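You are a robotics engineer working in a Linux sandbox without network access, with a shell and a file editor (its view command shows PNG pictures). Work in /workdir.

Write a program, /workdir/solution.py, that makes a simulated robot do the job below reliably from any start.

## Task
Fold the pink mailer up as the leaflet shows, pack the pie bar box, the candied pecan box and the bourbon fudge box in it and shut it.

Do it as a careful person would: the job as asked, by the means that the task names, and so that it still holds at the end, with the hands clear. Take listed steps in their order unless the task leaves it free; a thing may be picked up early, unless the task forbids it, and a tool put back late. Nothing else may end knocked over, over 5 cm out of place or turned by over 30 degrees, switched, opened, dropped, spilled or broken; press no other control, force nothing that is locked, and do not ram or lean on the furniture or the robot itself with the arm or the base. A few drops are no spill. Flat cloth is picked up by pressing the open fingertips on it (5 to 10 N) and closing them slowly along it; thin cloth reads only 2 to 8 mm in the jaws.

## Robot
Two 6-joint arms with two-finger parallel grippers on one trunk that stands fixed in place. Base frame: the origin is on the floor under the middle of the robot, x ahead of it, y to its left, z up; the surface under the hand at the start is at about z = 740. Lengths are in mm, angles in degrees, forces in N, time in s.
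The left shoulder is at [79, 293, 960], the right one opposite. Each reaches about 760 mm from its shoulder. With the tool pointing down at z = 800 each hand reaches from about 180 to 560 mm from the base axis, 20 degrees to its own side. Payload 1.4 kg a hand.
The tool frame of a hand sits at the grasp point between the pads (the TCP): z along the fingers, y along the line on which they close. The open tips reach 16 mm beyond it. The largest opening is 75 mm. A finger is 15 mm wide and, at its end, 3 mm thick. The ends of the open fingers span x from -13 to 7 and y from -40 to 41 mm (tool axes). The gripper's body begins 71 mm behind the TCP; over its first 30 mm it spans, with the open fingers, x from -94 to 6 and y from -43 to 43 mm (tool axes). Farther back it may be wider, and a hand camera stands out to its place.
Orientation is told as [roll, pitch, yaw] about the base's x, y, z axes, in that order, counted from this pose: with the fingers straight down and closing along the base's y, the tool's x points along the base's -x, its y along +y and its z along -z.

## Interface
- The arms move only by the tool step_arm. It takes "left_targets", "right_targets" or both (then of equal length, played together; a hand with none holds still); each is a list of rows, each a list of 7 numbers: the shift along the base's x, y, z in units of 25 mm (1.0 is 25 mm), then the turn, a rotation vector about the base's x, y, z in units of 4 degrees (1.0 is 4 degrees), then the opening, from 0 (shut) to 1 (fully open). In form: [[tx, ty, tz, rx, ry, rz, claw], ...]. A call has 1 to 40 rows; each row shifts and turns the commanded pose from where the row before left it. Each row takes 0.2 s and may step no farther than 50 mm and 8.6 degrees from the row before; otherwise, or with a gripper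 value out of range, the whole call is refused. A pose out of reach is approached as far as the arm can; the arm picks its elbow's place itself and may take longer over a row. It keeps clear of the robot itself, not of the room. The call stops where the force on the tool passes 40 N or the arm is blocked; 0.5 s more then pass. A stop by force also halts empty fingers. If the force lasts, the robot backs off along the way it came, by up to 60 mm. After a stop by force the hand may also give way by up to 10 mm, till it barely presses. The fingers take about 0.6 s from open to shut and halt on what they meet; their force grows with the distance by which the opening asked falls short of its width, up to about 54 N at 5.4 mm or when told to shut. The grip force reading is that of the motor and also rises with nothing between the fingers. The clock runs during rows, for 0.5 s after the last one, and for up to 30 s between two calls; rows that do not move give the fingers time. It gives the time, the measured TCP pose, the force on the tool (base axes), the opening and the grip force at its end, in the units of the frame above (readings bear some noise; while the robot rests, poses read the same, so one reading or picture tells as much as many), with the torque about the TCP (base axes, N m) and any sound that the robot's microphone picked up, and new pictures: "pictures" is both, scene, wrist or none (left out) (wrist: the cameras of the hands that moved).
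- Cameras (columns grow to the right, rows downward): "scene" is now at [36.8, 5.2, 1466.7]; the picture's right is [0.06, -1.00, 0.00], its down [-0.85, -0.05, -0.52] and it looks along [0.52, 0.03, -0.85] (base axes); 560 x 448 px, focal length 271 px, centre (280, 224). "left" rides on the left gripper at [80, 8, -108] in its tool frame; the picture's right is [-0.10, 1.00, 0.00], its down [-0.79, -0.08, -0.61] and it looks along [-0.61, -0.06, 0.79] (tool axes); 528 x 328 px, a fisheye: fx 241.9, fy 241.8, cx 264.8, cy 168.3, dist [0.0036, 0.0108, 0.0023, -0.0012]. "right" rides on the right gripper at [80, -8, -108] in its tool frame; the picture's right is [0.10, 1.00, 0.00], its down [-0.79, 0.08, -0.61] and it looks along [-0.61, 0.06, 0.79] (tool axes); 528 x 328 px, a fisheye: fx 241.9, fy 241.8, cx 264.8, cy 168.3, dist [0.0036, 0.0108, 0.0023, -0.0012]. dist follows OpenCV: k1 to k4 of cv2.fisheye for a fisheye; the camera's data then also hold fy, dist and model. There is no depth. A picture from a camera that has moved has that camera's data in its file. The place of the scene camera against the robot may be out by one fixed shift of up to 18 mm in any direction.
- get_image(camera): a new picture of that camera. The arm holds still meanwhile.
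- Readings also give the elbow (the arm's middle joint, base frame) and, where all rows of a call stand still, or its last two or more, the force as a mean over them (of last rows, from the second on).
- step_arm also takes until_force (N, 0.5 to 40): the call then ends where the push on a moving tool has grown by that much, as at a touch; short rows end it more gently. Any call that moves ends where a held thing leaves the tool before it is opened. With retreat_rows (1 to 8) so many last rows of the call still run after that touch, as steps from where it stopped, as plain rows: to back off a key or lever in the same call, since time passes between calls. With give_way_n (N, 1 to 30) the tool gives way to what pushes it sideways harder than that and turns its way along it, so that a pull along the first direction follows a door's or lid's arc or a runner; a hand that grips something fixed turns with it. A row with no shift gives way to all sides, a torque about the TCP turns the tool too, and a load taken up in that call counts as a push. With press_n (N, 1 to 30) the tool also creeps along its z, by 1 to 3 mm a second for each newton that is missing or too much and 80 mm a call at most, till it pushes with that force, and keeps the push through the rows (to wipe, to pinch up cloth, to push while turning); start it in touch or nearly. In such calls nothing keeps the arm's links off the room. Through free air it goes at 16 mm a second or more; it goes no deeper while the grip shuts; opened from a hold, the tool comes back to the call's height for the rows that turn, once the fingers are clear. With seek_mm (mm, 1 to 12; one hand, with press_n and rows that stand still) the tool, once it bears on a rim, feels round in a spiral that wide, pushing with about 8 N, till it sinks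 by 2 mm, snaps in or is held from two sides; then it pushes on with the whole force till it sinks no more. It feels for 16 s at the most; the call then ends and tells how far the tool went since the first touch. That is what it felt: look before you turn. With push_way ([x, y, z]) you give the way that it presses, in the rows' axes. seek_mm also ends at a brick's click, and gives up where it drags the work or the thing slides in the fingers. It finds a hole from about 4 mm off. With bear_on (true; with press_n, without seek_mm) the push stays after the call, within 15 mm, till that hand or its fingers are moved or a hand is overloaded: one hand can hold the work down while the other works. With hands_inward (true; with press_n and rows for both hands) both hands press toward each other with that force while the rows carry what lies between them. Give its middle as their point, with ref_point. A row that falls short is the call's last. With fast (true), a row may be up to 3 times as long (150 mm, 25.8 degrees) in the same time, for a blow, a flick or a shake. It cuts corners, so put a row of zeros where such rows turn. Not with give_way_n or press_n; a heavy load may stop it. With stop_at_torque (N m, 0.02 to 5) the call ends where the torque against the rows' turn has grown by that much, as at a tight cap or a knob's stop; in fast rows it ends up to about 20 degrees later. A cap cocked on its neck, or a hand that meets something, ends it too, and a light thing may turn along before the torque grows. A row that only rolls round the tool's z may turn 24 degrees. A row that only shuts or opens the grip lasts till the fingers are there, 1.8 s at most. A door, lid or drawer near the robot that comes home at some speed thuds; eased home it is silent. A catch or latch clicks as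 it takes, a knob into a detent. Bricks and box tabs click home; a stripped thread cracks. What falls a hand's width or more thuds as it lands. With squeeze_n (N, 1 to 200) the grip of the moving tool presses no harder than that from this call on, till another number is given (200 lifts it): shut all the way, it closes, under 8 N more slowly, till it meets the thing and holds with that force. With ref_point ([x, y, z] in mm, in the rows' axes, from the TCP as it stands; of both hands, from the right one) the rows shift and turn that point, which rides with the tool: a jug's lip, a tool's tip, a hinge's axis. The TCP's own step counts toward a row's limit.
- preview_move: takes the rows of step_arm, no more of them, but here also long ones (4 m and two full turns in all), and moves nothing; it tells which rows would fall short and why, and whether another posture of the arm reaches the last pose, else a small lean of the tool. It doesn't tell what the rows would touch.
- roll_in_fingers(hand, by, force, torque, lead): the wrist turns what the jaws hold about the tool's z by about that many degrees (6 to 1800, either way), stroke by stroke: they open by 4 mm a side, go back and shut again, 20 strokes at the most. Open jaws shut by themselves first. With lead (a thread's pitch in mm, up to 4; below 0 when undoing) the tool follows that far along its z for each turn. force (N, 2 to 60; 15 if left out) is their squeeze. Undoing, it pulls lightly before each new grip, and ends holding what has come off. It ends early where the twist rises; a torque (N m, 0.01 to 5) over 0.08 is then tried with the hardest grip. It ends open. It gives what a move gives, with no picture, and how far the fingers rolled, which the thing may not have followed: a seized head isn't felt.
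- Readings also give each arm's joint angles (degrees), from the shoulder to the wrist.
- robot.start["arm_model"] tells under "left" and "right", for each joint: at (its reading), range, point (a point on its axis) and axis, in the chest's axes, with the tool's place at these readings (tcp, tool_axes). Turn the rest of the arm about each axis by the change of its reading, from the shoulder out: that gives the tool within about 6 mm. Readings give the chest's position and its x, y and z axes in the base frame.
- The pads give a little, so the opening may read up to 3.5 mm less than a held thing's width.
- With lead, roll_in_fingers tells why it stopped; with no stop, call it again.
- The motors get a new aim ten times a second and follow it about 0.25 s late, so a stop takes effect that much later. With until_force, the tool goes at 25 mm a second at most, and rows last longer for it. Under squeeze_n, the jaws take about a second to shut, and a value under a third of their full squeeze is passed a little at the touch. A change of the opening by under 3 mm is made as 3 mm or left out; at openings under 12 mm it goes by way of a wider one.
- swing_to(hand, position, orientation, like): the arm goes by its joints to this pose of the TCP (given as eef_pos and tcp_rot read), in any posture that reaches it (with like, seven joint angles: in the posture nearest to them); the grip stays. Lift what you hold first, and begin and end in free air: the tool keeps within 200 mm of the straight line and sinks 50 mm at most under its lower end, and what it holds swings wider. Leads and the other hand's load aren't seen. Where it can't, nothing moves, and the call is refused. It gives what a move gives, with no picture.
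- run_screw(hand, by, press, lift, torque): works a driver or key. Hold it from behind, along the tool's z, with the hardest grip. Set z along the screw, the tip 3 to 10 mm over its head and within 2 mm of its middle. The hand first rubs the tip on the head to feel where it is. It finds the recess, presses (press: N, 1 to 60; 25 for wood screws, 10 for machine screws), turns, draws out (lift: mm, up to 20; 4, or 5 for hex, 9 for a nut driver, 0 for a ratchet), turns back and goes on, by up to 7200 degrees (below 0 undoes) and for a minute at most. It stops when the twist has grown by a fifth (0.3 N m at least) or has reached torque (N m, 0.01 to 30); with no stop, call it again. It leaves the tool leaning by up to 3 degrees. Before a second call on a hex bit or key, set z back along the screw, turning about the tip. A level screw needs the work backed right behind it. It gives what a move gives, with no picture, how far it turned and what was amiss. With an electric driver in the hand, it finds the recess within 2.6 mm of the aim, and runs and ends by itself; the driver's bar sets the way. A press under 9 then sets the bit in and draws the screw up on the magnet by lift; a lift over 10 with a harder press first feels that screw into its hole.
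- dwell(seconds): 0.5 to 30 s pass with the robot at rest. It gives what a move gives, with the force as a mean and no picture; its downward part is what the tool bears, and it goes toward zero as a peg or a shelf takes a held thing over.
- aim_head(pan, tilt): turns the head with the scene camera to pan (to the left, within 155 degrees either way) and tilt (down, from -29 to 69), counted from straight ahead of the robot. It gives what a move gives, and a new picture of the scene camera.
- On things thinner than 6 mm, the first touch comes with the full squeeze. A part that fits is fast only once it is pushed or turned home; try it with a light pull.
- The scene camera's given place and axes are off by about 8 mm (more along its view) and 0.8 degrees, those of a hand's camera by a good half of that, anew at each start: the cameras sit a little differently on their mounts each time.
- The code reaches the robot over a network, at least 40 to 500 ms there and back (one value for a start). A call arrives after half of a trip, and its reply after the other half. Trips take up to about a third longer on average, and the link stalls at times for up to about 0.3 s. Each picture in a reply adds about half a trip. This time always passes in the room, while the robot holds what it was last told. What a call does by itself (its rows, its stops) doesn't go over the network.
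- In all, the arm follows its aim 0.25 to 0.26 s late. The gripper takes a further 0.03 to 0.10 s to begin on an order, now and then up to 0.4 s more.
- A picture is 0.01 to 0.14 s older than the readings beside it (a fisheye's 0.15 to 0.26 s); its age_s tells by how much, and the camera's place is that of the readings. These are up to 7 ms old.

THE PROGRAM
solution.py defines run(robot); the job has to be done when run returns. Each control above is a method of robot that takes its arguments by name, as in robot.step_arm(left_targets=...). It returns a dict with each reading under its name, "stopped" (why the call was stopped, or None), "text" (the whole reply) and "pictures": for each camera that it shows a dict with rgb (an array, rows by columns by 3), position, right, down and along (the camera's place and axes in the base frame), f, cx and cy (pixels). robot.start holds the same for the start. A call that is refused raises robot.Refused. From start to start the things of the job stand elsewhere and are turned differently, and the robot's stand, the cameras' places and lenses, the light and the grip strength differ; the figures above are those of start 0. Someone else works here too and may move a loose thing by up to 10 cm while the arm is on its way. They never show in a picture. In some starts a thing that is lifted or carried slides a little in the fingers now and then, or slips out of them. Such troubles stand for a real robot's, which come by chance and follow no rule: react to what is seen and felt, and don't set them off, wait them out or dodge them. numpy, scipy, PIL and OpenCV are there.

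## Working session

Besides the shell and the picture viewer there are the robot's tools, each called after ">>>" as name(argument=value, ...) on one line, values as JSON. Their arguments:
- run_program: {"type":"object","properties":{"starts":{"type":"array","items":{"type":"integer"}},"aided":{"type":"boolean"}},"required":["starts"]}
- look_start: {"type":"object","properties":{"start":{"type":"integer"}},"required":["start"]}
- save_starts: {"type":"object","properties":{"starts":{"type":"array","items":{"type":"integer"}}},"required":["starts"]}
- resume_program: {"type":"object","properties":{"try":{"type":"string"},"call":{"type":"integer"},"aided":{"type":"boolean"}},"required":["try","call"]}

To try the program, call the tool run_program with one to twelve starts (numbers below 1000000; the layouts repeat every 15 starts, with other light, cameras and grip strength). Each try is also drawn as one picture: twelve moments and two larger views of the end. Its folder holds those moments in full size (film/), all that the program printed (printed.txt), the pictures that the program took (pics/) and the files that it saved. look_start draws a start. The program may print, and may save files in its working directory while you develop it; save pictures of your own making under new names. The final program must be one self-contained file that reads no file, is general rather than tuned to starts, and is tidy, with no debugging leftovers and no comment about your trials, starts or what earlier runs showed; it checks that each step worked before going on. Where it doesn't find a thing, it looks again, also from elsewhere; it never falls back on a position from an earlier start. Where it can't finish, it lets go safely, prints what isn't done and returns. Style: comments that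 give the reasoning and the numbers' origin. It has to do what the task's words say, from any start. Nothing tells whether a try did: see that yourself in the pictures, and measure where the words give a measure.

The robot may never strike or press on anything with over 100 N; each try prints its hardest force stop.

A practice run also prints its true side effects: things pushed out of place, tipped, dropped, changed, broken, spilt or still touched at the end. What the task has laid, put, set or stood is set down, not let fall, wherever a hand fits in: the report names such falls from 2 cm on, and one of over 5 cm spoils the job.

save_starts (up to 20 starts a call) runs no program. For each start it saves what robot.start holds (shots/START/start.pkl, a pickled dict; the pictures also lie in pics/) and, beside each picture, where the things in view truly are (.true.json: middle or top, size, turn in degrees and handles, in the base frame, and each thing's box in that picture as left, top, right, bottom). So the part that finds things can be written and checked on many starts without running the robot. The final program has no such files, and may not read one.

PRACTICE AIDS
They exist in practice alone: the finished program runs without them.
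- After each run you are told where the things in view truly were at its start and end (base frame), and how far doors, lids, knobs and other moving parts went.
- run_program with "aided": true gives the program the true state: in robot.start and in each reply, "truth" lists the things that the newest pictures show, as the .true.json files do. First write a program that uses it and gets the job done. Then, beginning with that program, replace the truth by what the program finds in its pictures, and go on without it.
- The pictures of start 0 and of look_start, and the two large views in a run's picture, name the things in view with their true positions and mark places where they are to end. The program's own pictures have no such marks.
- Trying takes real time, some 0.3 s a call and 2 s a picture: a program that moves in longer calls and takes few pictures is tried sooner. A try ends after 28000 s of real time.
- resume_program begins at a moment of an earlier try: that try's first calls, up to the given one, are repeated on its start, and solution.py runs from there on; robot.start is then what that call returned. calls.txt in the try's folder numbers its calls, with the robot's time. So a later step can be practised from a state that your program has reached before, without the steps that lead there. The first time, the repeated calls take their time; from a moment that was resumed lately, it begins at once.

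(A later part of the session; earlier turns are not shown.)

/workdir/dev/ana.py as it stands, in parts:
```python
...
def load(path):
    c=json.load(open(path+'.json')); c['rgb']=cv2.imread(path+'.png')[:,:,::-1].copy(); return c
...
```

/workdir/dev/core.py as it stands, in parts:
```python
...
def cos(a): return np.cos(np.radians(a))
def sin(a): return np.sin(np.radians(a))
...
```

```bash
cd /workdir; cat dev/ops.py; cat dev/e25.py dev/e26.py
```

```text
def lean(s, tilt, fwd=0, yaw=0):
    """tool of hand s leaning out to its own side by tilt, pointing ahead by fwd; yaw>0 turns it inward"""
    return rv([-s * tilt, -fwd, 0]) @ rv([0, 0, -s * yaw]) @ R0
def wrap(a): return (a + 180) % 360 - 180
def both(f): return {HAND[s]: f(s) for s in (1, -1)}

EDGE = 275
SPOTS = [(x, s * y) for x, y in ((-92, 128), (92, 128), (207, 120), (280, 45), (0, 205), (0, 135), (-95, 55), (190, 45)) for s in (1, -1)]
def drag_tool(s, p): return lean(s, 8 + max(0, 100 - s * p[1]) / 8, np.interp(p[0], [400, 600], [0, 25]))
def plan_stroke(b, goal):
    p0 = b.box.pose; C = V(50, 0, 0); c0, c1 = b.box.W(C), Box(*goal).W(C); full = wrap(goal[2] - p0[2]) * 1.12
    T = np.linspace(0, 1, 9); best = (-1e9,)
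    for turn in {np.clip(full, -m, m) for m in (75, 55, 35, 15)}:
        path = np.array([[c0 + t * (c1 - c0) + rv([0, 0, t * turn]) @ (b.box.W(*p, CARD) - c0) for t in T] for p in SPOTS])
        ok = {s: (path[..., 0].min(1) > max(EDGE + 10, 280)) & (np.linalg.norm(path[..., :2] - (60, s * 300), axis=2).max(1) < 560) & (path[..., 0].max(1) < 580) for s in (1, -1)}
        for i in np.flatnonzero(ok[1]):
            for j in np.flatnonzero(ok[-1]):
                d = path[i] - path[j]; span = np.linalg.norm(d[0])
                score = abs(turn) + min(span, 400) / 3 + d[:, 1].min() / 20
                if d[:, 1].min() > 160 and score > best[0]: best = (score, {1: path[i], -1: path[j]}, turn)
    return best[1], (*(c1 - rv([0, 0, p0[2] + best[2] / 1.12]) @ C)[:2], p0[2] + best[2] / 1.12)
def drag(b, goal, N=6):
    for stroke in range(7):
        if np.linalg.norm(b.box.pose[:2] - goal[:2]) < 18 and abs(wrap(b.box.pose[2] - goal[2])) < 5: return
        P, end = plan_stroke(b, goal)
        W = lambda s, k, F=(0, 0, 0): Way(P[s][k], drag_tool(s, P[s][k]), F=F)
        b.go('over', quiet=True, **both(lambda s: [W(s, 0).but(25 * UP)]))
        b.go('press', step=10, hold=1, quiet=True, **both(lambda s: W(s, 0, -N * UP)))
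        b.blind = 1
        b.go('drag', step=14, hold=1, quiet=True, **both(lambda s: [W(s, k, N * (.5 * unit(P[s][k] - P[s][k - 1]) - UP)) for k in range(1, 9)]))
        b.expect(end)
        b.go('up', step=12, pictures='scene', **both(lambda s: [Way(b.tip(HAND[s]) + z * UP, W(s, 8).R) for z in (3, 35)]))
        b.blind = 0
    raise Halt('drag')

def hold(b, s, x, y, R, N=16, w=0, side=(0, 0)):
    h = HAND[s]
    b.go('hold over', quiet=True, **{h: b.way((x, y, 25), R, w)})
    b.go('hold touch', step=10, hold=1, quiet=True, **{h: b.way((x, y, CARD), R, w, F=(0, 0, -3))})
    p = b.box.local(b.tip(h))
    b.go('hold', step=8, **{h: b.way((p[0], p[1], CARD), R, w, F=(*side, -N))})

class Arc:
    def __init__(s, c, o, n=UP): s.c, s.o, s.n = V(*c), V(*o), V(*n)
    def d(s, t): return s.o * cos(t) + s.n * sin(t)
    def m(s, t): return s.n * cos(t) - s.o * sin(t)
    def at(s, t, r, back=0): return s.c + r * s.d(t) - back * s.m(t)

def catch(b, s, A, r, R, N):
    """outer finger of hand s pushes the flap's edge with N; returns the arc through the fingertip"""
    h = HAND[s]; e = A.at(0, r); o = A.o; w = 44; f = s
    b.go('edge over', quiet=True, **{h: b.way(e + 11 * o + 15 * UP, R, w, f)})
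    b.go('edge touch', step=6, hold=1, **{h: b.way(e + 11 * o, R, w, f, F=(0, 0, -7))})
    z0 = (b.F(h)[2] - 7) / 2.2 if not b.dry else 0
    e = e + z0 * UP
    b.go('edge push', step=5, hold=1, **{h: [b.way(e - 4 * o, R, w, f, F=-5 * o - 8 * UP), b.way(e - 5 * o, R, w, f, F=-N * o - 11 * UP)]})
    off = (b.box.local(b.tip(h, f)) - e) @ o
    if not b.dry: print('   z0 %.1f off %.1f dz %.1f' % (z0, off, b.tip(h, f)[2] - TABLE - z0))
    if abs(off + 6) > 12: raise Halt('no catch')
    return Arc(A.c + o * off + z0 * UP, o)

def prise(b, s, name, A0, r, stages, P, N, step, fwd=10):
    """first pass: friction lift of a flat flap"""
    h = HAND[s]; R = rv([0, 0, 10 * s]) @ lean(s, 9, fwd); b.touching = (name,)
    for attempt in range(4):
        A = catch(b, s, A0, r, R, P)
        W = lambda t: b.way(A.at(t, r), R, 44, s, F=-A.d(t) * P + A.m(t) * N * min(1, t / 8))
        for k, T in enumerate(stages):
            b.go('prise', step=step * (1 + k * .7), **{h: [W(t) for t in T]})
            slip = np.linalg.norm(b.tip(h, s) - W(T[-1]).p) > 18
            if slip: break
        t = T[-1]
        b.go('prise off', step=12, pictures='both', **{h: [b.way(A.at(t, r + 5) + 5 * UP, R, 44, s), b.way(A.at(t, r + 25) + 5 * UP, R, 44, s)]})
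        if b.dry or b.box.ang[name] > 2.5: return
    raise Halt('prise')

def via(b, s, *ways, **kw): b.go('via', quiet=True, **{HAND[s]: list(ways)}, **kw)
def rise(b, s, dz=40): return Way(b.tip(HAND[s]) + dz * UP, b.rot(HAND[s]), b.cmd[HAND[s]][2])
def unload(b, s): return Way(b.tip(HAND[s]) + 3 * UP, b.rot(HAND[s]), b.cmd[HAND[s]][2])

def need(b, name, lo):
    if not b.dry and b.box.ang[name] < lo: raise Halt('need ' + name)

def fold_tuck(b):
    RH = lean(1, 25, 8)
    b.go('', quiet=True, right=b.way((320, 0, 40), lean(-1, 10, 10), 44, -1), left=b.way((100, -10, 50), RH))
    hold(b, 1, 102, -10, RH, 17, side=(-3, 0)); b.blind = 1
    prise(b, -1, 'lid', Arc((127, 0, 0), (1, 0, 0)), 181, ((0, 5, 10), (17, 24, 29)), P=9, N=1.7, step=5)
    b.blind = 0; b.touching = ('tuck',)
    A = Arc((251, 0, 1), (1, 0, 0))
    R = lambda t: lean(-1, np.interp(t, [30, 112, 165], [52, 40, 20]), 8)
    def W(t, N=1): return b.way(A.at(t, 42, 2), R(t), 44, -1, F=N * (A.m(t) * 6 - A.d(t) * np.interp(t, [100, 120, 150], [0, 2, 1])), tuck=t)
    via(b, -1, b.way((335, 0, 40), R(0), 44, -1), b.way((325, 0, 9), R(0), 44, -1), b.way((295, 0, 8), R(0), 44, -1))
    via(b, 1, unload(b, 1), rise(b, 1, 25))
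    RH = lean(1, 48, 10); hold(b, 1, 203, 0, RH, 16)
    b.go('tuck', right=[W(t) for t in np.linspace(15, 112, 7)], step=12, hold=1, pictures='both'); need(b, 'tuck', 80)
    b.go('back', right=[W(t, 0) for t in (95, 75)] + [b.way((300, 0, 45), R(60), 44, -1, tuck=57)], step=15, quiet=True)
    via(b, 1, unload(b, 1), b.way((150, 0, 30), RH), b.way((-86, -10, 40), lean(1, 25, 8)), pictures='scene')

def under_lid(t): return rv([0, 0, np.interp(t, [90, 130], [-18, 0])]) @ lean(-1, np.interp(t, [5, 30, 80, 150], [52, 72, 62, 22]), np.interp(t, [90, 150], [0, 12]))

def rock(b):
    RH = lean(1, 25, 8); hold(b, 1, -86, -10, RH, 15)
    b.touching = ('tuck', 'lid', 'bw'); R = under_lid
    A = Arc((-64, -15, 1), (1, 0, 0))
    via(b, -1, b.way((290, -15, 20), R(0)), b.way((275, -15, 8), R(0)), b.way((245, -15, 8), R(0))); b.blind = 1
    b.go('rock', right=[b.way(A.at(t, r), R(t), F=A.m(t)) for t, r in ((2, 303), (5, 294), (10, 290), (20, 288), (30, 280), (40, 265), (50, 250), (58, 240))], step=12, hold=1, pictures='both'); need(b, 'fw', 20)
    b.go('rock back', right=[b.way(A.at(t, r), R(t)) for t, r in ((45, 262), (30, 285), (15, 300), (8, 320))] + [b.way((310, -15, 50), R(0))], step=30, pictures='scene')
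    via(b, 1, unload(b, 1), rise(b, 1, 45), pictures='scene'); b.blind = 0; b.expect(fw=16, lid=10)

def fold_front(b):
    RH = lean(-1, 42, 12); Y = 5
    A = Arc((-64, Y, 1), (-1, 0, 0))
    R = lambda t: lean(1, np.interp(t, [30, 118, 150], [52, 38, 42]), 10)
    b.go('', quiet=True, right=[b.way((290, -15, 110), lean(-1, 45, 10)), b.way((60, -15, 70), RH)], left=[b.way((-150, Y + 20, 50), R(0), 44, 1)])
    hold(b, -1, 10, -5, RH, 16)
    b.touching = ('fw',)
    def W(t, N=1): return b.way(A.at(t, 47, np.interp(t, [110, 140], [2, 4])) + V(0, 20, 0), R(t), np.interp(t, [112, 140], [44, 0]), 1, F=N * (A.m(t) * 5 - A.d(t) * np.interp(t, [100, 120, 150], [0, 2, 1])), fw=t)
    via(b, 1, b.way((-142, Y + 20, 8), R(0), 44, 1), b.way((-116, Y + 20, 8), R(0), 44, 1))
    b.go(f'crank', left=[W(t) for t in np.linspace(20, 112, 7)], step=10, hold=1, pictures='scene'); need(b, 'fw', 90)
    b.go(f'crank', left=[W(t) for t in (126, 140, 152)], step=10, hold=1, pictures='scene')
    b.go(f'press', left=[W(162, 3.6)], step=6, hold=2, pictures='both')
    b.go(f'ease', left=[W(155, 2.6)], step=6, pictures='both')
    return [W(t, 0).but(w=0) for t in (145, 125, 105, 85)] + [b.way((-120, Y, 60), R(90), fw=84), b.way((-220, Y, 100), R(90))]

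def fold_back(b, leave):
    b.touching = ('tuck', 'lid', 'bw', 'fw'); R = under_lid
    A = Arc((64, 0, 1), (1, 0, 0))
    def W(t, N=1): r = np.interp(t, [58, 82, 112], [165, 88, 50]); return b.way(A.at(t, r, 4), R(t), F=N * (A.m(t) * 300 / r - A.d(t) * np.interp(t, [105, 125, 150], [0, 1.5, 1])), bw=t)
    via(b, -1, unload(b, -1), b.way((60, 0, 70), lean(-1, 42, 12)), b.way((290, 0, 110), R(0)), b.way((320, 0, 60), R(0)), b.way((290, 0, 20), R(0)), b.way((275, 0, 8), R(0)), b.way((245, 0, 8), R(0)), pictures='scene')
    for T in ((4, 12, 24, 36, 47, 58), (64, 70, 76, 82), (92, 102, 112, 120), (132, 142, 152)):
        b.go(f'crank{T[-1]}', right=[W(t) for t in T], step=14, hold=1, pictures='scene'); need(b, 'bw', T[-1] - 30)
    b.go('leave', left=leave, step=15, pictures='scene')
    b.go(f'press', right=[W(163, 3)], step=6, hold=2, pictures='both')
    b.go(f'back', right=[W(t, 0) for t in (145, 125, 110, 95, 79)] + [W(79, 0).but(b.box.Z @ V(40, 0, 0))], step=15, hold=1, pictures='scene'); b.expect(bw=84, lid=0)

def carry(b, s, goal):
    need(b, 'fw', 50)
    h = HAND[s]; t = b.box.ang['fw']; A = Arc((-64, 62 * s, 1), (-1, 0, 0)); b.nom = -90; R = lean(1, 90 - t - 2, 5 if s > 0 else 8); b.touching = ('fw',)
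    via(b, s, b.way(A.at(t, 115), R, 40), b.way(A.at(t, 38), R, 40))
    b.go('pinch', hold=2, squeeze_n=25, **{h: b.way(A.at(t, 38), R, 0)})
    p0 = b.box.pose.copy(); ways = []
    for k in np.linspace(0, 1, 7)[1:]:
        b.box.pose = p0 + k * V(*(goal[:2] - p0[:2]), wrap(goal[2] - p0[2])); ways.append(b.way(A.at(t, 38) + 2 * UP, R, 0))
    b.blind = 1; b.go('turn', step=12, ang=4, hold=1, pictures='scene', **{h: ways}); b.blind = 0
    via(b, s, b.here(h).but(w=40), b.here(h).but(w=40), b.way(A.at(t, 115), R, 40), Way((330, s * 260, 900), lean(s, 15)), squeeze_n=200, pictures='scene')
    b.nom = 0

def turn(b):
    via(b, -1, Way((350, -340, 900), lean(-1, 15, 10)))
    carry(b, 1, V(400, 30, -22)); carry(b, -1, V(430, 0, 0))

def fold_ears(b, s, last=False):
    h = HAND[s]; n = 'LR'[s < 0]; RH = lean(-s, 20, 28)
    b.go('', quiet=True, **{h: [b.way((-110, s * 190, 150), lean(s, 35, 15)), b.way((-110, s * 170, 40), lean(s, 55, 15))], HAND[-s]: [b.way((-35, -s * 70, 130), RH), b.way((-15, -s * 25, 70), RH)]})
    hold(b, -s, -10, -s * 20, RH, 16)
    for e, wall, ear in ((-1, 'fw', n + 'fe'), (1, 'bw', n + 'be')):
        b.touching = (ear,); t0 = b.box.ang[ear]
        tw = min(90, b.box.ang[wall] + 6); A = Arc((e * (64 + 17 * cos(tw)), s * 100, 3 + 17 * sin(tw)), (0, s, 0), (-e * sin(tw), 0, cos(tw)))
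        def R(t): return rv([0, 0, s * (15 if e < 0 else np.interp(t, [0, 70, 150], [22, 22, 40]))]) @ lean(s, 54)
        def W(t, N=2): return b.way(A.at(t, 44, np.interp(t, [0, 60, 120], [9, 5, 7])) + 3 * UP * (t < 30), R(t), F=A.m(t) * N, **{ear: t})
        start = b.way(A.at(min(t0, 0), 44) + V(e * 32, 0, 0), R(0))
        via(b, s, *([] if e < 0 else [b.way((20, s * 180, 30), R(0)), b.way((92, s * 175, 22), R(0))]), start)
        for T in ((t0, 20, 40, 60, 80), (100, 120, 140, 162)):
            b.go(ear, step=12, hold=1, pictures='both', **{h: [W(t) for t in T]})
        b.go('back', step=18, pictures='both', **{h: [W(t, 0) for t in (140, 120, 100, 80)] + [b.way((e * 20, s * 150, 30), R(80))]})
        if last:
            b.touching = (ear, wall); P = lambda x, y, **k: b.way((e * x, s * y, 28), R(0), **k)
            b.go('upright', step=20, hold=1, pictures='both', **{h: [P(92, 135), P(92, 86), P(66, 86, F=(-2 * e, 0, 0), **{wall: 90})]})
            via(b, s, P(88, 90, **{wall: 83}), P(88, 135), pictures='scene')
    b.go('', quiet=True, pictures='scene', **{h: [b.here(h).but(b.box.Z @ V(0, s * 20, 20)), b.way((0, s * 200, 130), lean(s, 30, 15))]})

def crease_side(b, s):
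    h = HAND[s]; n = 'LR'[s < 0]; b.touching = (n + 'in', n + 'top', n + 'out')
    R1 = lambda tilt, yaw=10: rv([0, 0, yaw * s]) @ lean(s, tilt, 10); P = 12; r = 65
    A = catch(b, s, Arc((-25, s * 168, 0), (0, s, 0)), r, R1(9), P)
    W = lambda t: b.way(A.at(t, r), R1(9), 44, s, F=-A.d(t) * P + A.m(t) * 3 * min(1, t / 10))
    b.go('prise', step=3, **{h: [W(t) for t in (0, 7, 14)]})
    b.go('prise', step=4, pictures='both', **{h: [W(t) for t in (22, 30, 38)]})
    A = Arc(A.c + 4 * A.o, A.o); r = 60
    b.go('prise', step=5, pictures='both', **{h: [W(t) for t in (50, 60, 70)]})
    b.go('prise', step=5, pictures='both', **{h: [W(t) for t in (80, 90, 100)]})
    b.go('off', step=15, pictures='both', **{h: [b.way(A.at(100, r + 8), R1(9), 44, s), b.way(A.at(80, r + 25), R1(9), 44, s), b.way((-25, s * 250, 80), R1(20, 0))]})
    flatten(b, s)

def flatten(b, s):
    h = HAND[s]; n = 'LR'[s < 0]; b.touching = (n + 'in', n + 'top', n + 'out')
    need(b, n + 'in', 5)
    A = Arc((-10, s * 172, 4), (0, s, 0)); R = lambda t: lean(s, np.interp(t, [60, 110], [32, 42]), 22)
    via(b, s, b.way((-10, s * 245, 45), R(0)), b.way((-10, s * 232, 32), R(0)))
    b.go('edge', step=8, hold=1, pictures='both', **{h: [b.way((-10, s * 205, 33), R(0), F=(0, -2 * s, -1)), b.way((-10, s * 175, 35), R(90), F=(0, -3 * s, -1))]})
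    need(b, n + 'in', 45)
    b.go('fold', step=10, hold=1, pictures='both', **{h: [b.way(A.at(t, 34, 4), R(t), F=A.m(t) * 4) for t in (110, 130, 148, 162)]})
    b.go('back', step=15, hold=1, pictures='both', **{h: [b.way(A.at(t, 38, 6), R(t)) for t in (135, 110, 85)] + [b.way((-10, s * 220, 40), R(90))]})
    b.blind = 0

def lift_side(b, s):
    h = HAND[s]; n = 'LR'[s < 0]; b.touching = (n + 'in', n + 'top', n + 'out'); X = -8
    A = Arc((X, s * 103, 1), (0, s, 0)); R = lambda tilt: square(s, tilt, 30)
    def W(t, w, up=40): d = 92 + t * .3; return b.way(A.at(t, 70) + up * A.d(d), R(90 - d), w, F=A.m(t) * 3 * (t > 0), **{n + 'out': t, n + 'in': d - t - 11})
    via(b, s, b.way((X, s * 215, 90), R(10), 40), W(0, 40, 85), W(0, 40))
    b.go('pinch', hold=2, squeeze_n=15, **{h: W(0, 0)})
    b.go('lift', step=8, hold=1, pictures='both', **{h: [W(t, 0) for t in (15, 30, 45)]})
    b.go('let go', step=12, pictures='both', squeeze_n=200, **{h: [b.here(h).but(w=40), b.way((X, s * 145, 75), R(0), 60), b.way((X, s * 150, 115), R(5), 60, **{n + 'out': 20, n + 'in': 85})]})

def track(b, s, ways, tag, gain=.8, most=40, **kw):
    """follows the ways one by one; what the fingertip lags is added to the next command"""
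    h = HAND[s]; off = np.zeros(3)
    for w in ways:
        b.go(tag, hold=1, may_stop=True, **{h: w.but(off)}, **kw)
        if b.r['stopped'] and 'held thing' not in b.r['stopped']: raise Halt(tag)
        if b.r['stopped']: b.go(tag, hold=1, may_stop=True, **{h: w.but(off)}, **kw)
        e = w.tcp() - b.pos(h); z = b.rot(h)[:, 2]; e = e - .6 * z * (e @ z)
        off = off + gain * e; off *= min(1, most / max(np.linalg.norm(off), 1e-6))
        if not b.dry: print('    w %.1f g %.0f' % (b.r[h + '_width'], b.r[h + '_gripper_force']), 'err', b.box.Z.T @ (b.pos(h) - w.tcp()))

def square(s, tilt, fwd): return rv([-s * tilt, 0, 0]) @ rv([0, -fwd, 0]) @ R0

def raise_side(b, s):
    h = HAND[s]; n = 'LR'[s < 0]; b.touching = (n + 'in', n + 'top', n + 'out'); X = 28; w = 54
    R = square(s, 57, 38); A = Arc((X, s * 103, 1), (0, s, 0))
    via(b, s, b.way((X - 10, s * 240, 100), square(s, 30, 30), w, s), b.way((X, s * 225, 17), R, w, s), pictures='both')
    b.go('raise', step=10, hold=1, pictures='both', **{h: b.way((X, s * 158, 17), R, w, s, F=(0, -2 * s, 0), **{n + 'out': 30, n + 'in': 105})})
    b.go('raise', step=8, hold=1, pictures='both', **{h: [b.way(A.at(t, 49, 2), R, w, s, F=A.m(t) * 3, **{n + 'out': max(t, 35), n + 'in': max(80, 140 - t)}) for t in (30, 45, 60)]})
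    b.go('up', step=8, hold=1, pictures='both', **{h: [b.way(A.at(75, 48, 2), R, w, s, F=A.m(75) * 4), b.way((X, s * 105, 47), R, w, s, F=(0, -6 * s, 0), **{n + 'out': 90})]})
    need(b, n + 'out', 85)

def roll_side(b, s):
    h = HAND[s]; n = 'LR'[s < 0]; b.touching = (n + 'in', n + 'top', n + 'out', n + 'fe', n + 'be'); X = 34
    W = lambda tilt, w, z=36, N=7, D=1: b.way((X, s * 105, z), square(s, tilt, np.interp(tilt, [0, 50], [47, 38])), w, s, F=(1, -N * s, -D))
    for T in (((50, 60, 42), (42, 57), (31, 47)), ((19, 36), (8, 24))):
        b.go('roll', step=6, ang=3, hold=1, pictures='both', **{h: [W(*t) for t in T]})
        print('    w %.1f g %.0f' % (b.r[h + '_width'], b.r[h + '_gripper_force']))

def press_side(b, s):
    h = HAND[s]; n = 'LR'[s < 0]; b.blind = 1; b.clicks = 0
    W = lambda z, D, w=0, N=2: b.way((36, s * 100, z), square(s, 0, 48), w, F=(2, -N * s, -D)).but(c=V(12, 0, -86))
    def go(tag, *w, **k): b.go(tag, step=5, ang=3, hold=1, pictures='both', **{h: list(w)}, **k); print('    w %.1f g %.0f' % (b.r[h + '_width'], b.r[h + '_gripper_force']), b.r[h + '_tcp_rot'])
    go('shut', W(34, 0, 0, 5), squeeze_n=8)
    D = 8
    for k in range(8):
        go('press', W(24, D))
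        F = b.F(h)[2]
        if b.clicks or F > 32: break
        D += np.clip((34 - F) / 2.5, 2.5, 7)
    b.go('off', step=12, pictures='both', squeeze_n=200, **{h: [W(34, 0), W(34, 0, 36, 0), W(110, 0, 36, 0).but(b.box.Z @ V(-20, 0, 0))]}); b.blind = 0

def fold_side(b, s):
    n = 'LR'[s < 0]
    crease_side(b, s); b.expect(**{n + 'in': 87, n + 'top': 11}); lift_side(b, s); raise_side(b, s); roll_side(b, s); press_side(b, s); b.expect(**{n + 'in': 90, n + 'top': 90, n + 'out': 90})

def tip_box(b, s):
    h = HAND[s]; t = b.box.ang['fw']; A = Arc((-64, 55 * s, 1), (-1, 0, 0)); R = lean(s, 0, 90 - t, 90); b.touching = ('fw',)
    via(b, s, b.way(A.at(t, 115), R, 40), b.way(A.at(t, 38), R, 40))
    b.go('pinch', hold=2, squeeze_n=200, **{h: b.way(A.at(t, 38), R, 0)})
    c = V(0, s * 103, 0)
    def W(a): Q = rv([-s * a, 0, 0]); return b.way(c + Q @ (A.at(t, 38) - c) + UP * min(a, 30) * .5, Q @ R)
    T = [W(a) for a in (0, 15, 30, 45, 60)]; b.blind = 1
    b.go('tip', step=15, ang=5, hold=2, pictures='both', **{h: T[1:]})
    b.go('tip back', step=15, ang=5, hold=1, pictures='scene', **{h: T[-2::-1]}); b.blind = 0
    via(b, s, b.here(h).but(w=40), b.here(h).but(w=40), b.way(A.at(t, 115), R, 40), pictures='scene'); b.expect(**{'LR'[s < 0] + 'out': 20})

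def stand_side(b, s):
    h = HAND[s]; n = 'LR'[s < 0]; b.touching = (n + 'in', n + 'top', n + 'out'); X = 5
    R = lambda tilt=55: square(s, tilt, 25); A = Arc((X, s * 103, 1), (0, s, 0))
    via(b, s, b.way((X - 10, s * 275, 120), square(s, 30, 25)), b.way((X, s * 262, 15), R()), b.way((X, s * 215, 15), R()), pictures='both')
    W = lambda t, w: b.way(A.at(t, 100, 2), R(), w, -s, F=A.m(t) * 1.5, **{n + 'out': max(t + 10, 20)})
    b.go('raise', step=12, hold=1, pictures='both', **{h: [W(12, 0), W(30, 0), W(50, 20), W(70, 62), W(88, 64)]})
    b.go('up', step=8, hold=1, pictures='both', **{h: [b.way((X, s * 105, 46), R(), 64, s, F=(0, -6 * s, 0), **{n + 'out': 90, n + 'top': 45})]})
    need(b, n + 'out', 85)
    W = lambda tilt, w, z=34, N=7, D=1: b.way((X, s * 105, z), square(s, tilt, 25), w, s, F=(1, -N * s, -D)); b.blind = 1
    for T in (((48, 62, 40), (42, 57)), ((31, 47),), ((19, 36, 30),), ((8, 24, 26),), ((0, 14, 24),), ((0, 0, 22, 2),)):
        b.go('roll', step=6, ang=3, hold=2, pictures='both', **{h: [W(*t) for t in T]})
        print('    w %.1f g %.0f' % (b.r[h + '_width'], b.r[h + '_gripper_force']))
    b.go('off', step=12, pictures='both', **{h: [b.here(h).but(w=36), b.here(h).but(w=36), b.here(h).but(80 * UP, w=36)]}); b.blind = 0
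def job(b):
    RH = lean(-1, 20, 20)
    b.go('', quiet=True, right=[unload(b, -1), rise(b, -1, 90), Way((350, -330, 920), lean(-1, 15, 10))], left=[b.way((-70, 150, 130), lean(1, 5, 5, 45), 40)])
    tip_box(b, 1)
    b.go('', quiet=True, left=[b.way((-40, 200, 150), lean(1, 15, 15, 30), 44)], right=[b.way((-20, -90, 130), RH), b.way((0, -18, 70), RH)])
    hold(b, -1, 0, -15, RH, 13)
    stand_side(b, 1)
def job(b):
    s = 1; h = 'left'; X = 5; b.blind = 1
    b.last['right'] = b.way((-8, -14, CARD), lean(-1, 20, 20), F=(0, 0, -13))
    W = lambda tilt, w, z=34, N=5, D=0: b.way((X, s * 105, z), square(s, tilt, 25), w, s, F=(0, -N * s, -D))
    for T in (((24, 50, 26), (16, 45, 19)), ((8, 38, 15), (2, 31, 13)), ((0, 22, 13, 3, -4),), ((0, 14, 15, 3, -4),), ((0, 0, 15, 2, -4),), ((0, 0, 15, 2, 4),)):
        b.go('roll', step=6, ang=3, hold=2, pictures='both', **{h: [W(*t) for t in T]})
        print('    w %.1f g %.0f' % (b.r[h + '_width'], b.r[h + '_gripper_force']))
    b.go('off', step=12, pictures='both', **{h: [b.here(h).but(w=36), b.here(h).but(w=36), b.here(h).but(90 * UP, w=36)]}); b.blind = 0
```

```bash
cd /workdir; cat runs/057_start10/printed.txt | cut -c1-260; cat m.py; cat dev/res.py; cat dev/dry.py; ./m.py 057 152l 153l 154l 155l 155s 155r c=3
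```

```text
148 roll l[7,79,30]F[-5,6,8] M445,15,19 Lbe=90 Lfe=90 Lin=34 Lout=90 Ltop=99 Rin=90 Rout=90 Rtop=90 bw=88 fw=89 lid=-25
    w 43.0 g 2
149 roll l[7,86,16]F[1,0,-1] M445,15,19 Lbe=90 Lfe=90 Lin=61 Lout=90 Ltop=98 Rin=90 Rout=90 Rtop=90 bw=88 fw=89 lid=-25 stopped in row 6 (left hand): the held thing left the tool; the commanded pose is now the measured one
150 roll l[7,83,15]F[-4,5,1] r[-9,-15,4]F[1,-3,23] M445,15,19 Lin=59 Lout=90 Ltop=98 Rin=90 Rout=90 Rtop=89 bw=88 fw=89 lid=-25 tuck=44
    w 31.1 g 3
151 roll l[8,87,16]F[0,3,2] M445,15,19 Lfe=90 Lin=80 Lout=90 Ltop=84 Rin=90 Rout=90 Rtop=89 bw=88 fw=89 lid=-25
    w 23.1 g 11
152 roll l[8,91,17]F[-1,3,-3] M445,15,19 Lfe=90 Lin=102 Lout=90 Ltop=72 Rin=90 Rout=90 Rtop=89 bw=88 fw=89 lid=-25
    w 15.0 g 12
153 roll l[9,96,16]F[4,-5,0] M445,15,19 Lfe=90 Lin=110 Lout=90 Ltop=70 Rin=90 Rout=90 Rtop=89 bw=87 fw=89 lid=-25
    w 8.8 g 54
154 roll l[7,97,16]F[4,-2,2] M445,15,19 Lfe=90 Lin=110 Lout=90 Ltop=70 Rin=90 Rout=90 Rtop=89 bw=87 fw=89 lid=-25
    w 8.8 g 54
155 off l[7,96,103]F[0,-1,-1] M445,15,19 Lfe=90 Lin=109 Lout=90 Ltop=69 Rin=90 Rout=90 Rtop=89 bw=87 fw=89 lid=-25
#!/usr/bin/env python3
# usage: m.py RUN 12r 13l 14-20s ... [c=3] [f=1.0] [crop=x0,y0,x1,y1]   (numbers: calls in log.pkl)
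import sys,glob,pickle,cv2,numpy as np
d=glob.glob(f'/workdir/runs/{int(sys.argv[1]):03d}_*')[0]; cols=3; f=1.; crop=None; out='a'; P=[]
L=pickle.load(open(d+'/log.pkl','rb'))
def dec(p):
    im=p['rgb']
    return cv2.imdecode(im,1) if im.ndim==1 else im[:,:,::-1].copy()
for a in sys.argv[2:]:
    if a.startswith('c='): cols=int(a[2:])
    elif a.startswith('f='): f=float(a[2:])
    elif a.startswith('o='): out=a[2:]
    elif a.startswith('crop='): crop=list(map(int,a[5:].split(',')))
    else:
        num=a.rstrip('rls'); lo,hi=(map(int,num.split('-')) if '-' in num else (int(num),)*2)
        for i,r in enumerate(L):
            n=r.get('n',i+1)
            for ch in a[len(num):]:
                cam={'r':'right','l':'left','s':'scene'}[ch]
                if lo<=n<=hi and cam in (r.get('pictures') or {}): P.append((f"{n}{ch} {r.get('tag','')}",dec(r['pictures'][cam])))
ims=[]
for name,im in P:
    if im.shape[0]==328: im=cv2.rotate(im,cv2.ROTATE_180)
    else:
        c=crop or (140,110,420,330); im=im[c[1]:c[3],c[0]:c[2]]
    s=528*f/im.shape[1]; im=cv2.resize(im,None,fx=s,fy=s,interpolation=cv2.INTER_CUBIC if s>1 else cv2.INTER_AREA)
    cv2.putText(im,name,(4,16),0,.55,(0,255,255),2); ims.append(im)
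rows=[]; W=ims[0].shape[1]
for k in range(0,len(ims),cols):
    r=ims[k:k+cols]; H=max(i.shape[0] for i in r); row=np.zeros((H,W*cols,3),np.uint8)
    for j,i in enumerate(r): row[:i.shape[0],j*W:j*W+min(W,i.shape[1])]=i[:,:W]
    rows.append(row)
cv2.imwrite(f'/workdir/tmp/{out}.png',np.vstack(rows))
# prints the RESUME literal for RUN CALL
import sys, glob, pickle, numpy as np
ns = {}; exec(open('dev/core.py').read(), ns)
L = pickle.load(open(glob.glob(f'runs/{int(sys.argv[1]):03d}_*')[0] + '/log.pkl', 'rb'))
T = {}; R = {'ang': {}}
for l in open(glob.glob(f'runs/{int(sys.argv[1]):03d}_*')[0] + '/solution.py'):
    if l.startswith('RESUME = {'): R = eval(l[9:]); T = R['T']
for r in L:
    if r['n'] > int(sys.argv[2]): break
    for t in r.get('truth', []):
        if t['name'] == 'pink mailer': R['pose'] = [*t['centre'][:2], (t['yaw'] + 270) % 360 - 180]
        elif 'now' in t: R['ang'][ns['SHORT'][t['name'][12:]]] = t['now']
        elif not t['name'].startswith('pink'): T[t['name']] = t
    if 'cmd' in r: R['cmd'] = {h: [np.array(c[0]).tolist(), np.array(c[1]).tolist(), float(c[2])] for h, c in r['cmd'].items()}
R['n'] = int(sys.argv[2]); R['T'] = T
print('RESUME =', R)
# dry run: python3 dev/dry.py START [log.pkl call]  -- ideal arms, reports reach, arm-arm, plate and card clearance
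import sys, pickle, numpy as np, cv2
from scipy.spatial import cKDTree
ns = {}; exec(open('solution.py').read(), ns)
V, rv, rpy, torpy, Arm, PANELS = (ns[k] for k in 'V rv rpy torpy Arm PANELS'.split())
def boxpts(lo, hi, st=8):
    g = np.stack(np.meshgrid(*[np.linspace(a, b, max(2, int((b - a) / st) + 1)) for a, b in zip(lo, hi)], indexing='ij'), -1).reshape(-1, 3)
    return g[((g == lo) | (g == hi)).any(1)]
def cyl(a, b, r, st=9):
    a, b = V(*a), V(*b); d = (b - a) / np.linalg.norm(b - a); e = np.cross(d, [.3, .5, .8]); e /= np.linalg.norm(e); f = np.cross(d, e)
    t = np.linspace(0, 2 * np.pi, int(2 * np.pi * r / st), endpoint=False)
    ring = r * (np.cos(t)[:, None] * e + np.sin(t)[:, None] * f)
    return np.vstack([p + ring for p in np.linspace(a, b, max(2, int(np.linalg.norm(b - a) / st)))])
def finger(d0, d1):
    o = []
    for d in np.arange(d0, d1, 3.5):
        th = np.interp(d, [0, 25, 50, 70], [2, 12, 25, 27]); x0 = np.interp(d, [0, 50, 68], [-5, -55, -94])
        o += [(x, y, 16 - d) for x in np.linspace(x0, 8, int((8 - x0) / 4) + 2) for y in (0, th)] + [(x, y, 16 - d) for x in (x0, 8) for y in np.linspace(0, th, int(th / 4) + 2)]
    return np.array(o)
FT, FM = finger(0, 18), finger(18, 70); CAR = boxpts((-94, 0, -66), (10, 27, -54), 5)
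BODY = np.vstack([boxpts((-94, -43, -86), (10, 43, -56), 5), cyl((-44, 0, -86), (-44, 0, -190), 30, 5)])
def parts(h, A, q, w):
    p, R, pts, axs = A.fk(q); cy = 8 if h == 'left' else -8
    two = lambda P: np.vstack([P + (0, w / 2, 0), P * (1, -1, 1) - (0, w / 2, 0)])
    o = {'tip': two(FT), 'finger': two(FM), 'body': np.vstack([two(CAR), BODY]), 'cam': np.vstack([boxpts((70, cy - 14, -136), (102, cy + 14, -106), 5), cyl((-14, 0, -124), (75, cy, -122), 5, 5)])}
    o = {k: v @ R.T + p for k, v in o.items()}
    a = axs[4] * np.sign(axs[4] @ (pts[4] - pts[3])); c = pts[4] - a * ((pts[4] - pts[3]) @ a)
    o['wrist'] = np.vstack([cyl(c + 35 * a, c + 100 * a, 32), cyl(pts[3] - 40 * axs[3], pts[3] + 40 * axs[3], 36), cyl(pts[3], c + 50 * a, 25)])
    o['arm'] = cyl(pts[2], pts[3], 38, 14)
    return o
NEAR = 12
def panel_dist(box, P):
    out = {}; L = (P - box.W(0, 0, 0)) @ box.Z
    for k, (R, t) in box.frames().items():
        Q = (L - t) @ R; near = abs(Q[:, 2]) < NEAR
        if not near.any(): continue
        Q = Q[near]; poly = np.array(PANELS[k][3], float); a = poly; b = np.roll(poly, -1, 0); e = b - a
        u = np.clip(((Q[:, None, :2] - a) * e).sum(-1) / (e * e).sum(-1), 0, 1); d = np.linalg.norm(Q[:, None, :2] - a - u[..., None] * e, axis=-1).min(1)
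        y = Q[:, None, 1]; cr = ((a[:, 1] > y) != (b[:, 1] > y)) & (Q[:, None, 0] < a[:, 0] + (y - a[:, 1]) / (e[:, 1] + 1e-9) * e[:, 0])
        d[cr.sum(1) % 2 == 1] = 0; out[k] = np.hypot(d, Q[:, 2]).min()
    return out
class Fake:
    dry = True
    class Refused(Exception): pass
    def __init__(s, st):
        s.start = st; s.r = dict(st); s.A = {h: Arm(st, h) for h in ('left', 'right')}; s.t = 0; s.last = {}
        s.c = {h: [V(*st[h + '_eef_pos']), rpy(*st[h + '_tcp_rot']), np.array(st[h + '_joint angles'])[s.A[h].use], st[h + '_width']] for h in s.A}
    def step_arm(s, **kw):
        rows = {h: kw[h + '_targets'] for h in s.A if h + '_targets' in kw}; msg = {}
        def rep(k, v, i):
            if k not in msg or v < msg[k][0]: msg[k] = (v, i)
        n = len(next(iter(rows.values()))); s.t += .2 * n + .8
        for i in range(n):
            if i < len(kw.get('angs', [])): s.bot.box.ang.update(kw['angs'][i])
            for h, r in rows.items():
                c = s.c[h]; r = np.array(r[i]); assert np.linalg.norm(r[:3]) <= 2 and np.linalg.norm(r[3:6]) <= 2.15
                c[0] = c[0] + 25 * r[:3]; c[1] = rv(4 * r[3:6]) @ c[1]; c[3] = 75 * r[6]; c[2], e = s.A[h].ik(c[0], c[1], c[2])
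                if e > 1: rep(h[0] + ' REACH', -e, f'{i} q={c[2].round()}')
                m = np.minimum(c[2] - s.A[h].lim[:, 0], s.A[h].lim[:, 1] - c[2]) - V(0, 0, 15, 0, 0, 0)
                if m.min() < 5: rep(f'{h[0]} lim{m.argmin()}={s.c[h][2][m.argmin()] // 20 * 20:.0f}', m.min(), i)
            P = {h: parts(h, s.A[h], s.c[h][2], s.c[h][3]) for h in s.A}
            al = {h: np.vstack(list(P[h].values()))[::3] for h in P}
            d = cKDTree(al['left']).query(al['right'], distance_upper_bound=40)[0].min()
            if d < 30: rep('ARMS', d, i)
            for h in s.A:
                Q = al[h]; d = np.linalg.norm(np.maximum(0, np.c_[Q[:, 0] - 160, abs(Q[:, 1]) - 400, abs(Q[:, 2] - 870) - 25]), axis=1).min()
                if d < 20: rep(h[0] + ' PLATE', d, i)
                for k, Q in P[h].items():
                    if k != 'tip':
                        if k != 'finger' and Q[:, 2].min() < 750: rep(f'{h[0]} {k}-table', Q[:, 2].min() - 740, i)
                    if hasattr(s.bot, 'box') and not getattr(s.bot, 'blind', 0):
                        for pn, d in panel_dist(s.bot.box, Q).items():
                            if d < (3 if k in ('tip', 'finger') else 8) and not (k == 'tip' and Q[:, 2].min() < 747 or k in ('tip', 'finger') and pn in getattr(s.bot, 'touching', ())): rep(f'{h[0]} {k}-{pn}', d, i)
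        new = {k: v for k, v in msg.items() if s.last.get(k, (99,))[0] > v[0] + .5}; s.last = msg
        if new: print('  !', s.bot.n + 1, s.bot.tag, '; '.join(f'{k} {v:.0f}@{i}' for k, (v, i) in new.items()), f'/{n}')
        if any('REACH' in k and v < -8 for k, (v, i) in msg.items()): sys.exit()
        r = dict(s.r); r['text'] = ''; r['stopped'] = None
        for h in s.A:
            p, R, q, w = s.c[h]; r[h + '_eef_pos'] = p; r[h + '_tcp_rot'] = torpy(R); r[h + '_width'] = w; r[h + '_joint angles'] = np.insert(q, 2, 0); r[h + '_ft_force'] = V(0, 0, 0)
        s.r = r; return r
    def get_image(s, camera): return {'pictures': {}}
    def dwell(s, seconds): return s.r
    def aim_head(s, **k): return s.r
if __name__ == '__main__':
    import json
    st = pickle.load(open(f'shots/{sys.argv[1]}/start.pkl', 'rb'))
    st['truth'] = json.load(open(f'shots/{sys.argv[1]}/pics/000_scene.true.json'))['things']
    if len(sys.argv) > 2:
        import glob
        for r in pickle.load(open(glob.glob(f'runs/{int(sys.argv[2]):03d}_*')[0] + '/log.pkl', 'rb')):
            if r['n'] <= int(sys.argv[3]) and 'left_eef_pos' in r:
                tr = {t['name']: t for t in st['truth'] + r.get('truth', [])}; st.update(r); st['truth'] = list(tr.values())
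    f = Fake(st); ns['run'](f); print('time', round(f.t))
```

View /workdir/tmp/a.png

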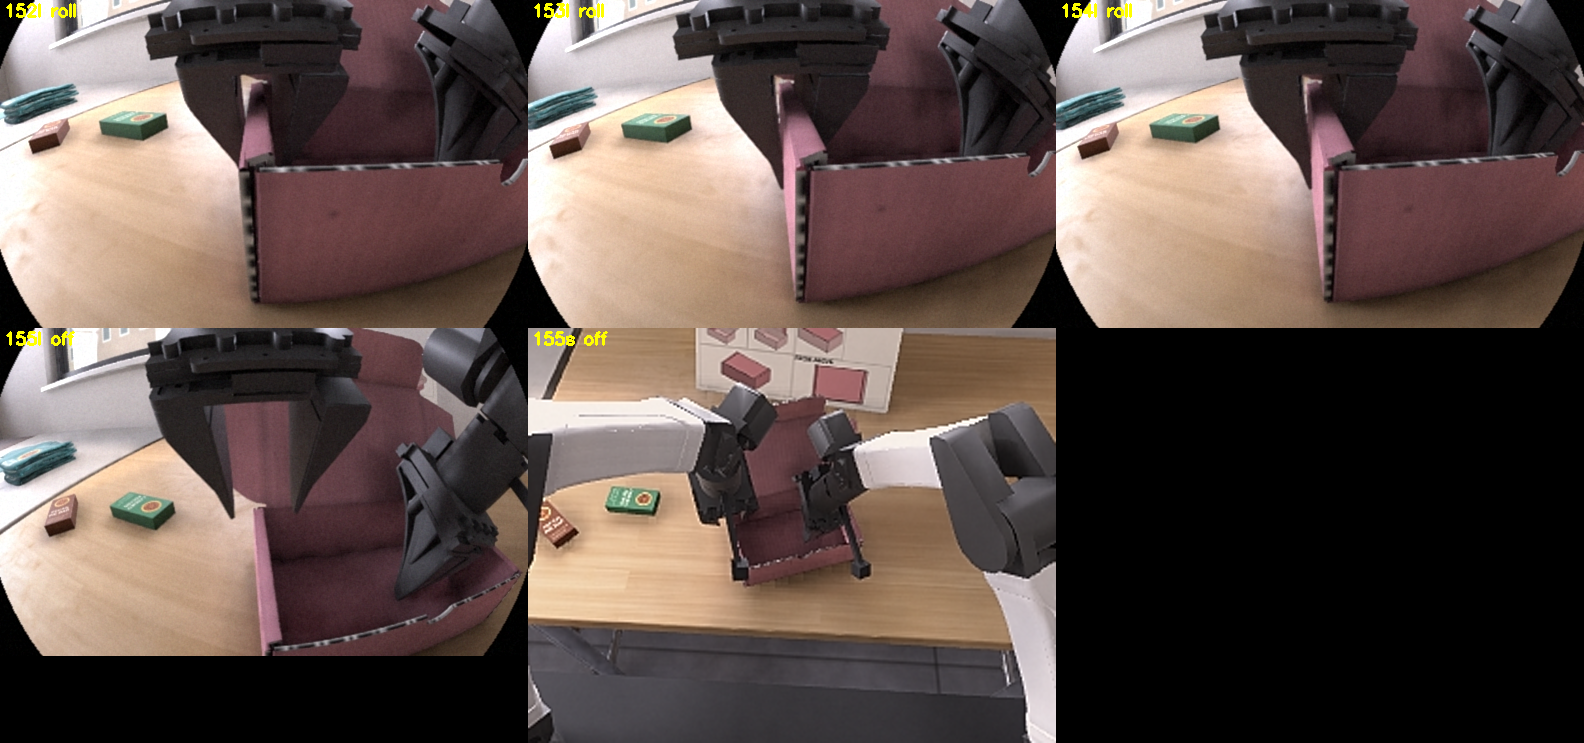

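```bash
cd /workdir; cat > tmp/ang.py <<'E'
import sys,glob,pickle,numpy as np
for run,side,h in ((46,'right','right'),(45,'right','right'),(57,'left','left'),(53,'left','left'),(54,'left','left'),(55,'left','left')):
    L=pickle.load(open(glob.glob(f'runs/{run:03d}_*')[0]+'/log.pkl','rb')); print(run)
    for r in L:
        t={x['name']:x.get('now') for x in r.get('truth',[])}
        g=lambda k:t.get(f'pink mailer {side} {k}',t.get(f"pink mailer's {side} {k}"))
        k=[v for n,v in t.items() if side in n and ('wall' in n)]
        names=[n.split()[-2:] for n,v in t.items() if side in n and ('wall' in n)]
        if h+'_width' in r and len(k)==3 and sum(k)>255:
            d={' '.join(n):v for n,v in zip(names,k)}; o,tp,i=d['outer wall'],d['wall top'],d['inner wall']
            c=lambda a:np.cos(np.radians(a)); s=lambda a:np.sin(np.radians(a))
            print('  ',r['n'],r['tag'],o,tp,i,'tabY %.1f Z %.1f'%(103+63*c(o)+7*c(o+tp)+64*c(o+tp+i),63*s(o)+7*s(o+tp)+64*s(o+tp+i)),'w',r[h+'_width'],'g',r[h+'_gripper_force'],r[h+'_ft_force'],r.get('heard'))
E
python3 tmp/ang.py
```

```text
46
   118 ease 90.4 51.1 122.2 tabY 90.1 Z 3.7 w 11.5 g 9.3 [-3.6, -0.8, 0.9] None
   119 fwd 90.4 51.2 121.0 tabY 88.8 Z 3.9 w 13.3 g 1.5 [-1.6, -0.1, 1.8] None
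   120 down 90.4 55.5 121.5 tabY 93.9 Z 3.0 w 10.8 g 3.7 [-1.2, -0.9, 4.1] None
   121 down 90.4 58.7 119.5 tabY 95.0 Z 2.6 w 10.5 g 1.8 [-9.3, -0.7, 23.9] None
   122 slide 90.1 64.7 114.0 tabY 95.2 Z 2.0 w 10.1 g 0.0 [0.2, 3.2, 24.9] None
   123 slide 90.1 86.3 94.1 tabY 96.5 Z -0.6 w 10.5 g 0.2 [-10.0, -1.5, 25.0] click, click
   124 slide 89.5 90.7 89.6 tabY 96.3 Z -1.0 w 12.9 g 0.1 [6.1, 4.8, 21.8] None
   125 squeeze 90.4 90.8 89.7 tabY 96.6 Z -1.1 w 8.8 g 33.3 [-2.1, -1.0, 26.5] None
   126 slide 90.3 90.9 89.6 tabY 96.6 Z -1.1 w 8.8 g 32.8 [-2.5, -1.0, 10.7] None
   127 up 89.6 89.4 89.9 tabY 95.2 Z -0.9 w 12.9 g 0.1 [1.7, 1.2, -1.5] None
   128 open 89.6 89.4 89.9 tabY 95.2 Z -0.9 w 23.8 g 0.1 [0.8, 0.4, 1.2] None
   129 open 89.6 89.4 89.9 tabY 95.2 Z -0.9 w 39.9 g 0.0 [-0.2, -0.1, -2.0] None
45
   118 ease 90.4 50.1 123.0 tabY 89.9 Z 3.9 w 12.2 g 7.1 [0.2, -2.0, 1.6] None
   119 down 90.4 54.0 121.9 tabY 92.7 Z 3.2 w 11.5 g 4.5 [-4.4, -2.0, 7.5] None
   120 down 90.4 55.1 121.5 tabY 93.4 Z 3.1 w 11.5 g 4.1 [-3.5, -3.0, 6.7] None
   121 down 90.4 58.2 119.5 tabY 94.5 Z 2.7 w 11.2 g 2.6 [-1.7, -1.7, 18.2] None
   122 down 90.0 66.5 111.6 tabY 94.5 Z 1.8 w 11.2 g 0.7 [3.6, 0.2, 24.9] None
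   123 squeeze 90.4 67.8 112.1 tabY 96.4 Z 1.6 w 8.8 g 23.4 [0.5, -3.5, 25.1] None
   124 open 89.4 66.4 99.4 tabY 80.9 Z 4.0 w 24.1 g 0.5 [-3.0, -1.5, 6.7] None
57
   152 roll 89.6 71.9 101.6 tabY 89.1 Z 1.7 w 15.0 g 12.5 [-0.8, 2.6, -2.9] None
   153 roll 90.0 69.7 110.4 tabY 96.5 Z 1.4 w 8.8 g 53.8 [4.2, -4.7, 0.0] None
   154 roll 89.9 69.8 110.3 tabY 96.5 Z 1.4 w 8.8 g 54.1 [3.9, -1.6, 1.9] None
   155 off 89.9 69.3 109.4 tabY 95.0 Z 1.5 w 35.7 g 0.1 [0.5, -0.6, -1.4] None
53
   154 roll 90.5 39.3 128.7 tabY 85.2 Z 5.7 w 15.0 g 8.1 [-0.7, 0.9, 0.8] None
   155 roll 90.4 41.8 127.2 tabY 86.1 Z 5.3 w 14.7 g 5.8 [-7.1, 6.3, 7.2] None
   156 shut 90.5 50.1 125.9 tabY 93.1 Z 3.6 w 10.1 g 28.4 [-4.0, 3.9, 3.6] None
   157 down 90.4 53.3 122.3 tabY 92.5 Z 3.3 w 12.2 g 4.4 [-9.3, 2.8, 15.0] None
   158 load 90.4 56.0 120.6 tabY 93.4 Z 3.0 w 11.9 g 1.4 [-1.7, 0.1, 6.2] None
   159 load 90.0 63.1 113.7 tabY 93.2 Z 2.3 w 11.9 g 0.8 [-13.6, -1.4, 25.8] None
   160 slide 89.9 69.7 107.8 tabY 93.6 Z 1.5 w 11.9 g 1.1 [-21.0, -0.1, 31.0] None
   161 slide 89.8 69.7 107.8 tabY 93.6 Z 1.5 w 11.9 g 0.8 [1.4, 0.3, 22.7] None
   162 slide 89.8 69.7 107.8 tabY 93.6 Z 1.5 w 11.9 g 0.8 [-18.3, 0.3, 32.1] None
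   163 slide 89.8 69.7 107.8 tabY 93.6 Z 1.5 w 11.9 g 2.2 [3.4, 2.5, 23.1] None
   164 slide 90.2 69.3 108.2 tabY 93.7 Z 1.5 w 11.9 g 1.2 [-17.3, -0.5, 31.7] None
   165 slide 89.8 69.7 107.8 tabY 93.6 Z 1.5 w 11.9 g 2.3 [4.9, 1.6, 25.7] None
54
   155 roll 90.5 36.0 130.0 tabY 83.3 Z 6.4 w 15.0 g 8.4 [-0.8, -0.7, 0.1] None
   156 roll 90.4 37.6 129.0 tabY 83.9 Z 6.2 w 15.0 g 7.3 [-9.7, 7.0, 8.7] None
   157 down 90.4 43.4 126.8 tabY 87.3 Z 4.9 w 14.7 g 6.2 [-5.1, 1.3, 10.8] None
   158 press 90.4 55.7 122.2 tabY 94.9 Z 2.9 w 10.1 g 10.5 [1.1, -0.3, 2.7] None
   159 press 90.5 56.7 122.7 tabY 96.5 Z 2.8 w 8.0 g 42.2 [-0.2, -0.7, 0.8] None
   160 press 90.5 57.5 121.9 tabY 96.4 Z 2.7 w 8.4 g 42.9 [1.1, 0.1, 5.1] None
   161 press 90.4 57.7 121.7 tabY 96.4 Z 2.7 w 8.4 g 43.6 [2.3, 1.5, 6.5] None
   162 press 90.4 58.0 121.4 tabY 96.4 Z 2.7 w 8.4 g 44.1 [-0.1, 2.2, 10.1] None
   163 press 90.4 58.3 121.2 tabY 96.5 Z 2.6 w 8.8 g 44.1 [0.8, 2.1, 12.4] None
   164 press 90.4 58.4 121.1 tabY 96.5 Z 2.6 w 8.8 g 44.2 [1.0, 0.5, 13.8] None
   165 press 90.4 58.6 120.9 tabY 96.4 Z 2.6 w 8.8 g 44.4 [-2.2, 1.7, 20.0] None
   166 press 90.4 58.8 120.7 tabY 96.4 Z 2.6 w 8.8 g 45.2 [-1.1, 3.0, 20.8] None
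   167 press 90.4 59.0 120.5 tabY 96.4 Z 2.6 w 8.8 g 44.8 [-0.9, 1.9, 22.6] None
55
   156 press 90.5 34.4 130.9 tabY 82.7 Z 6.7 w 19.2 g 6.7 [-0.7, -2.6, 5.4] None
   157 press 90.5 45.3 126.4 tabY 88.7 Z 4.5 w 14.7 g 5.6 [0.4, 0.1, 8.3] None
   158 press 90.5 56.4 122.7 tabY 96.1 Z 2.8 w 9.4 g 24.0 [2.6, -3.0, 11.0] None
   159 press 90.4 59.0 120.5 tabY 96.4 Z 2.6 w 9.1 g 23.1 [0.0, -1.7, 18.6] None
   160 press 90.4 59.4 120.1 tabY 96.4 Z 2.5 w 9.1 g 22.4 [2.8, -4.1, 21.9] None
   161 press 90.4 60.0 119.6 tabY 96.5 Z 2.5 w 9.1 g 23.0 [1.9, -1.8, 23.2] None
   162 press 90.4 60.6 119.0 tabY 96.4 Z 2.4 w 9.1 g 22.3 [1.5, -2.8, 25.5] None
   163 press 90.4 60.8 118.8 tabY 96.4 Z 2.4 w 9.1 g 23.2 [3.8, -5.1, 25.8] None
```

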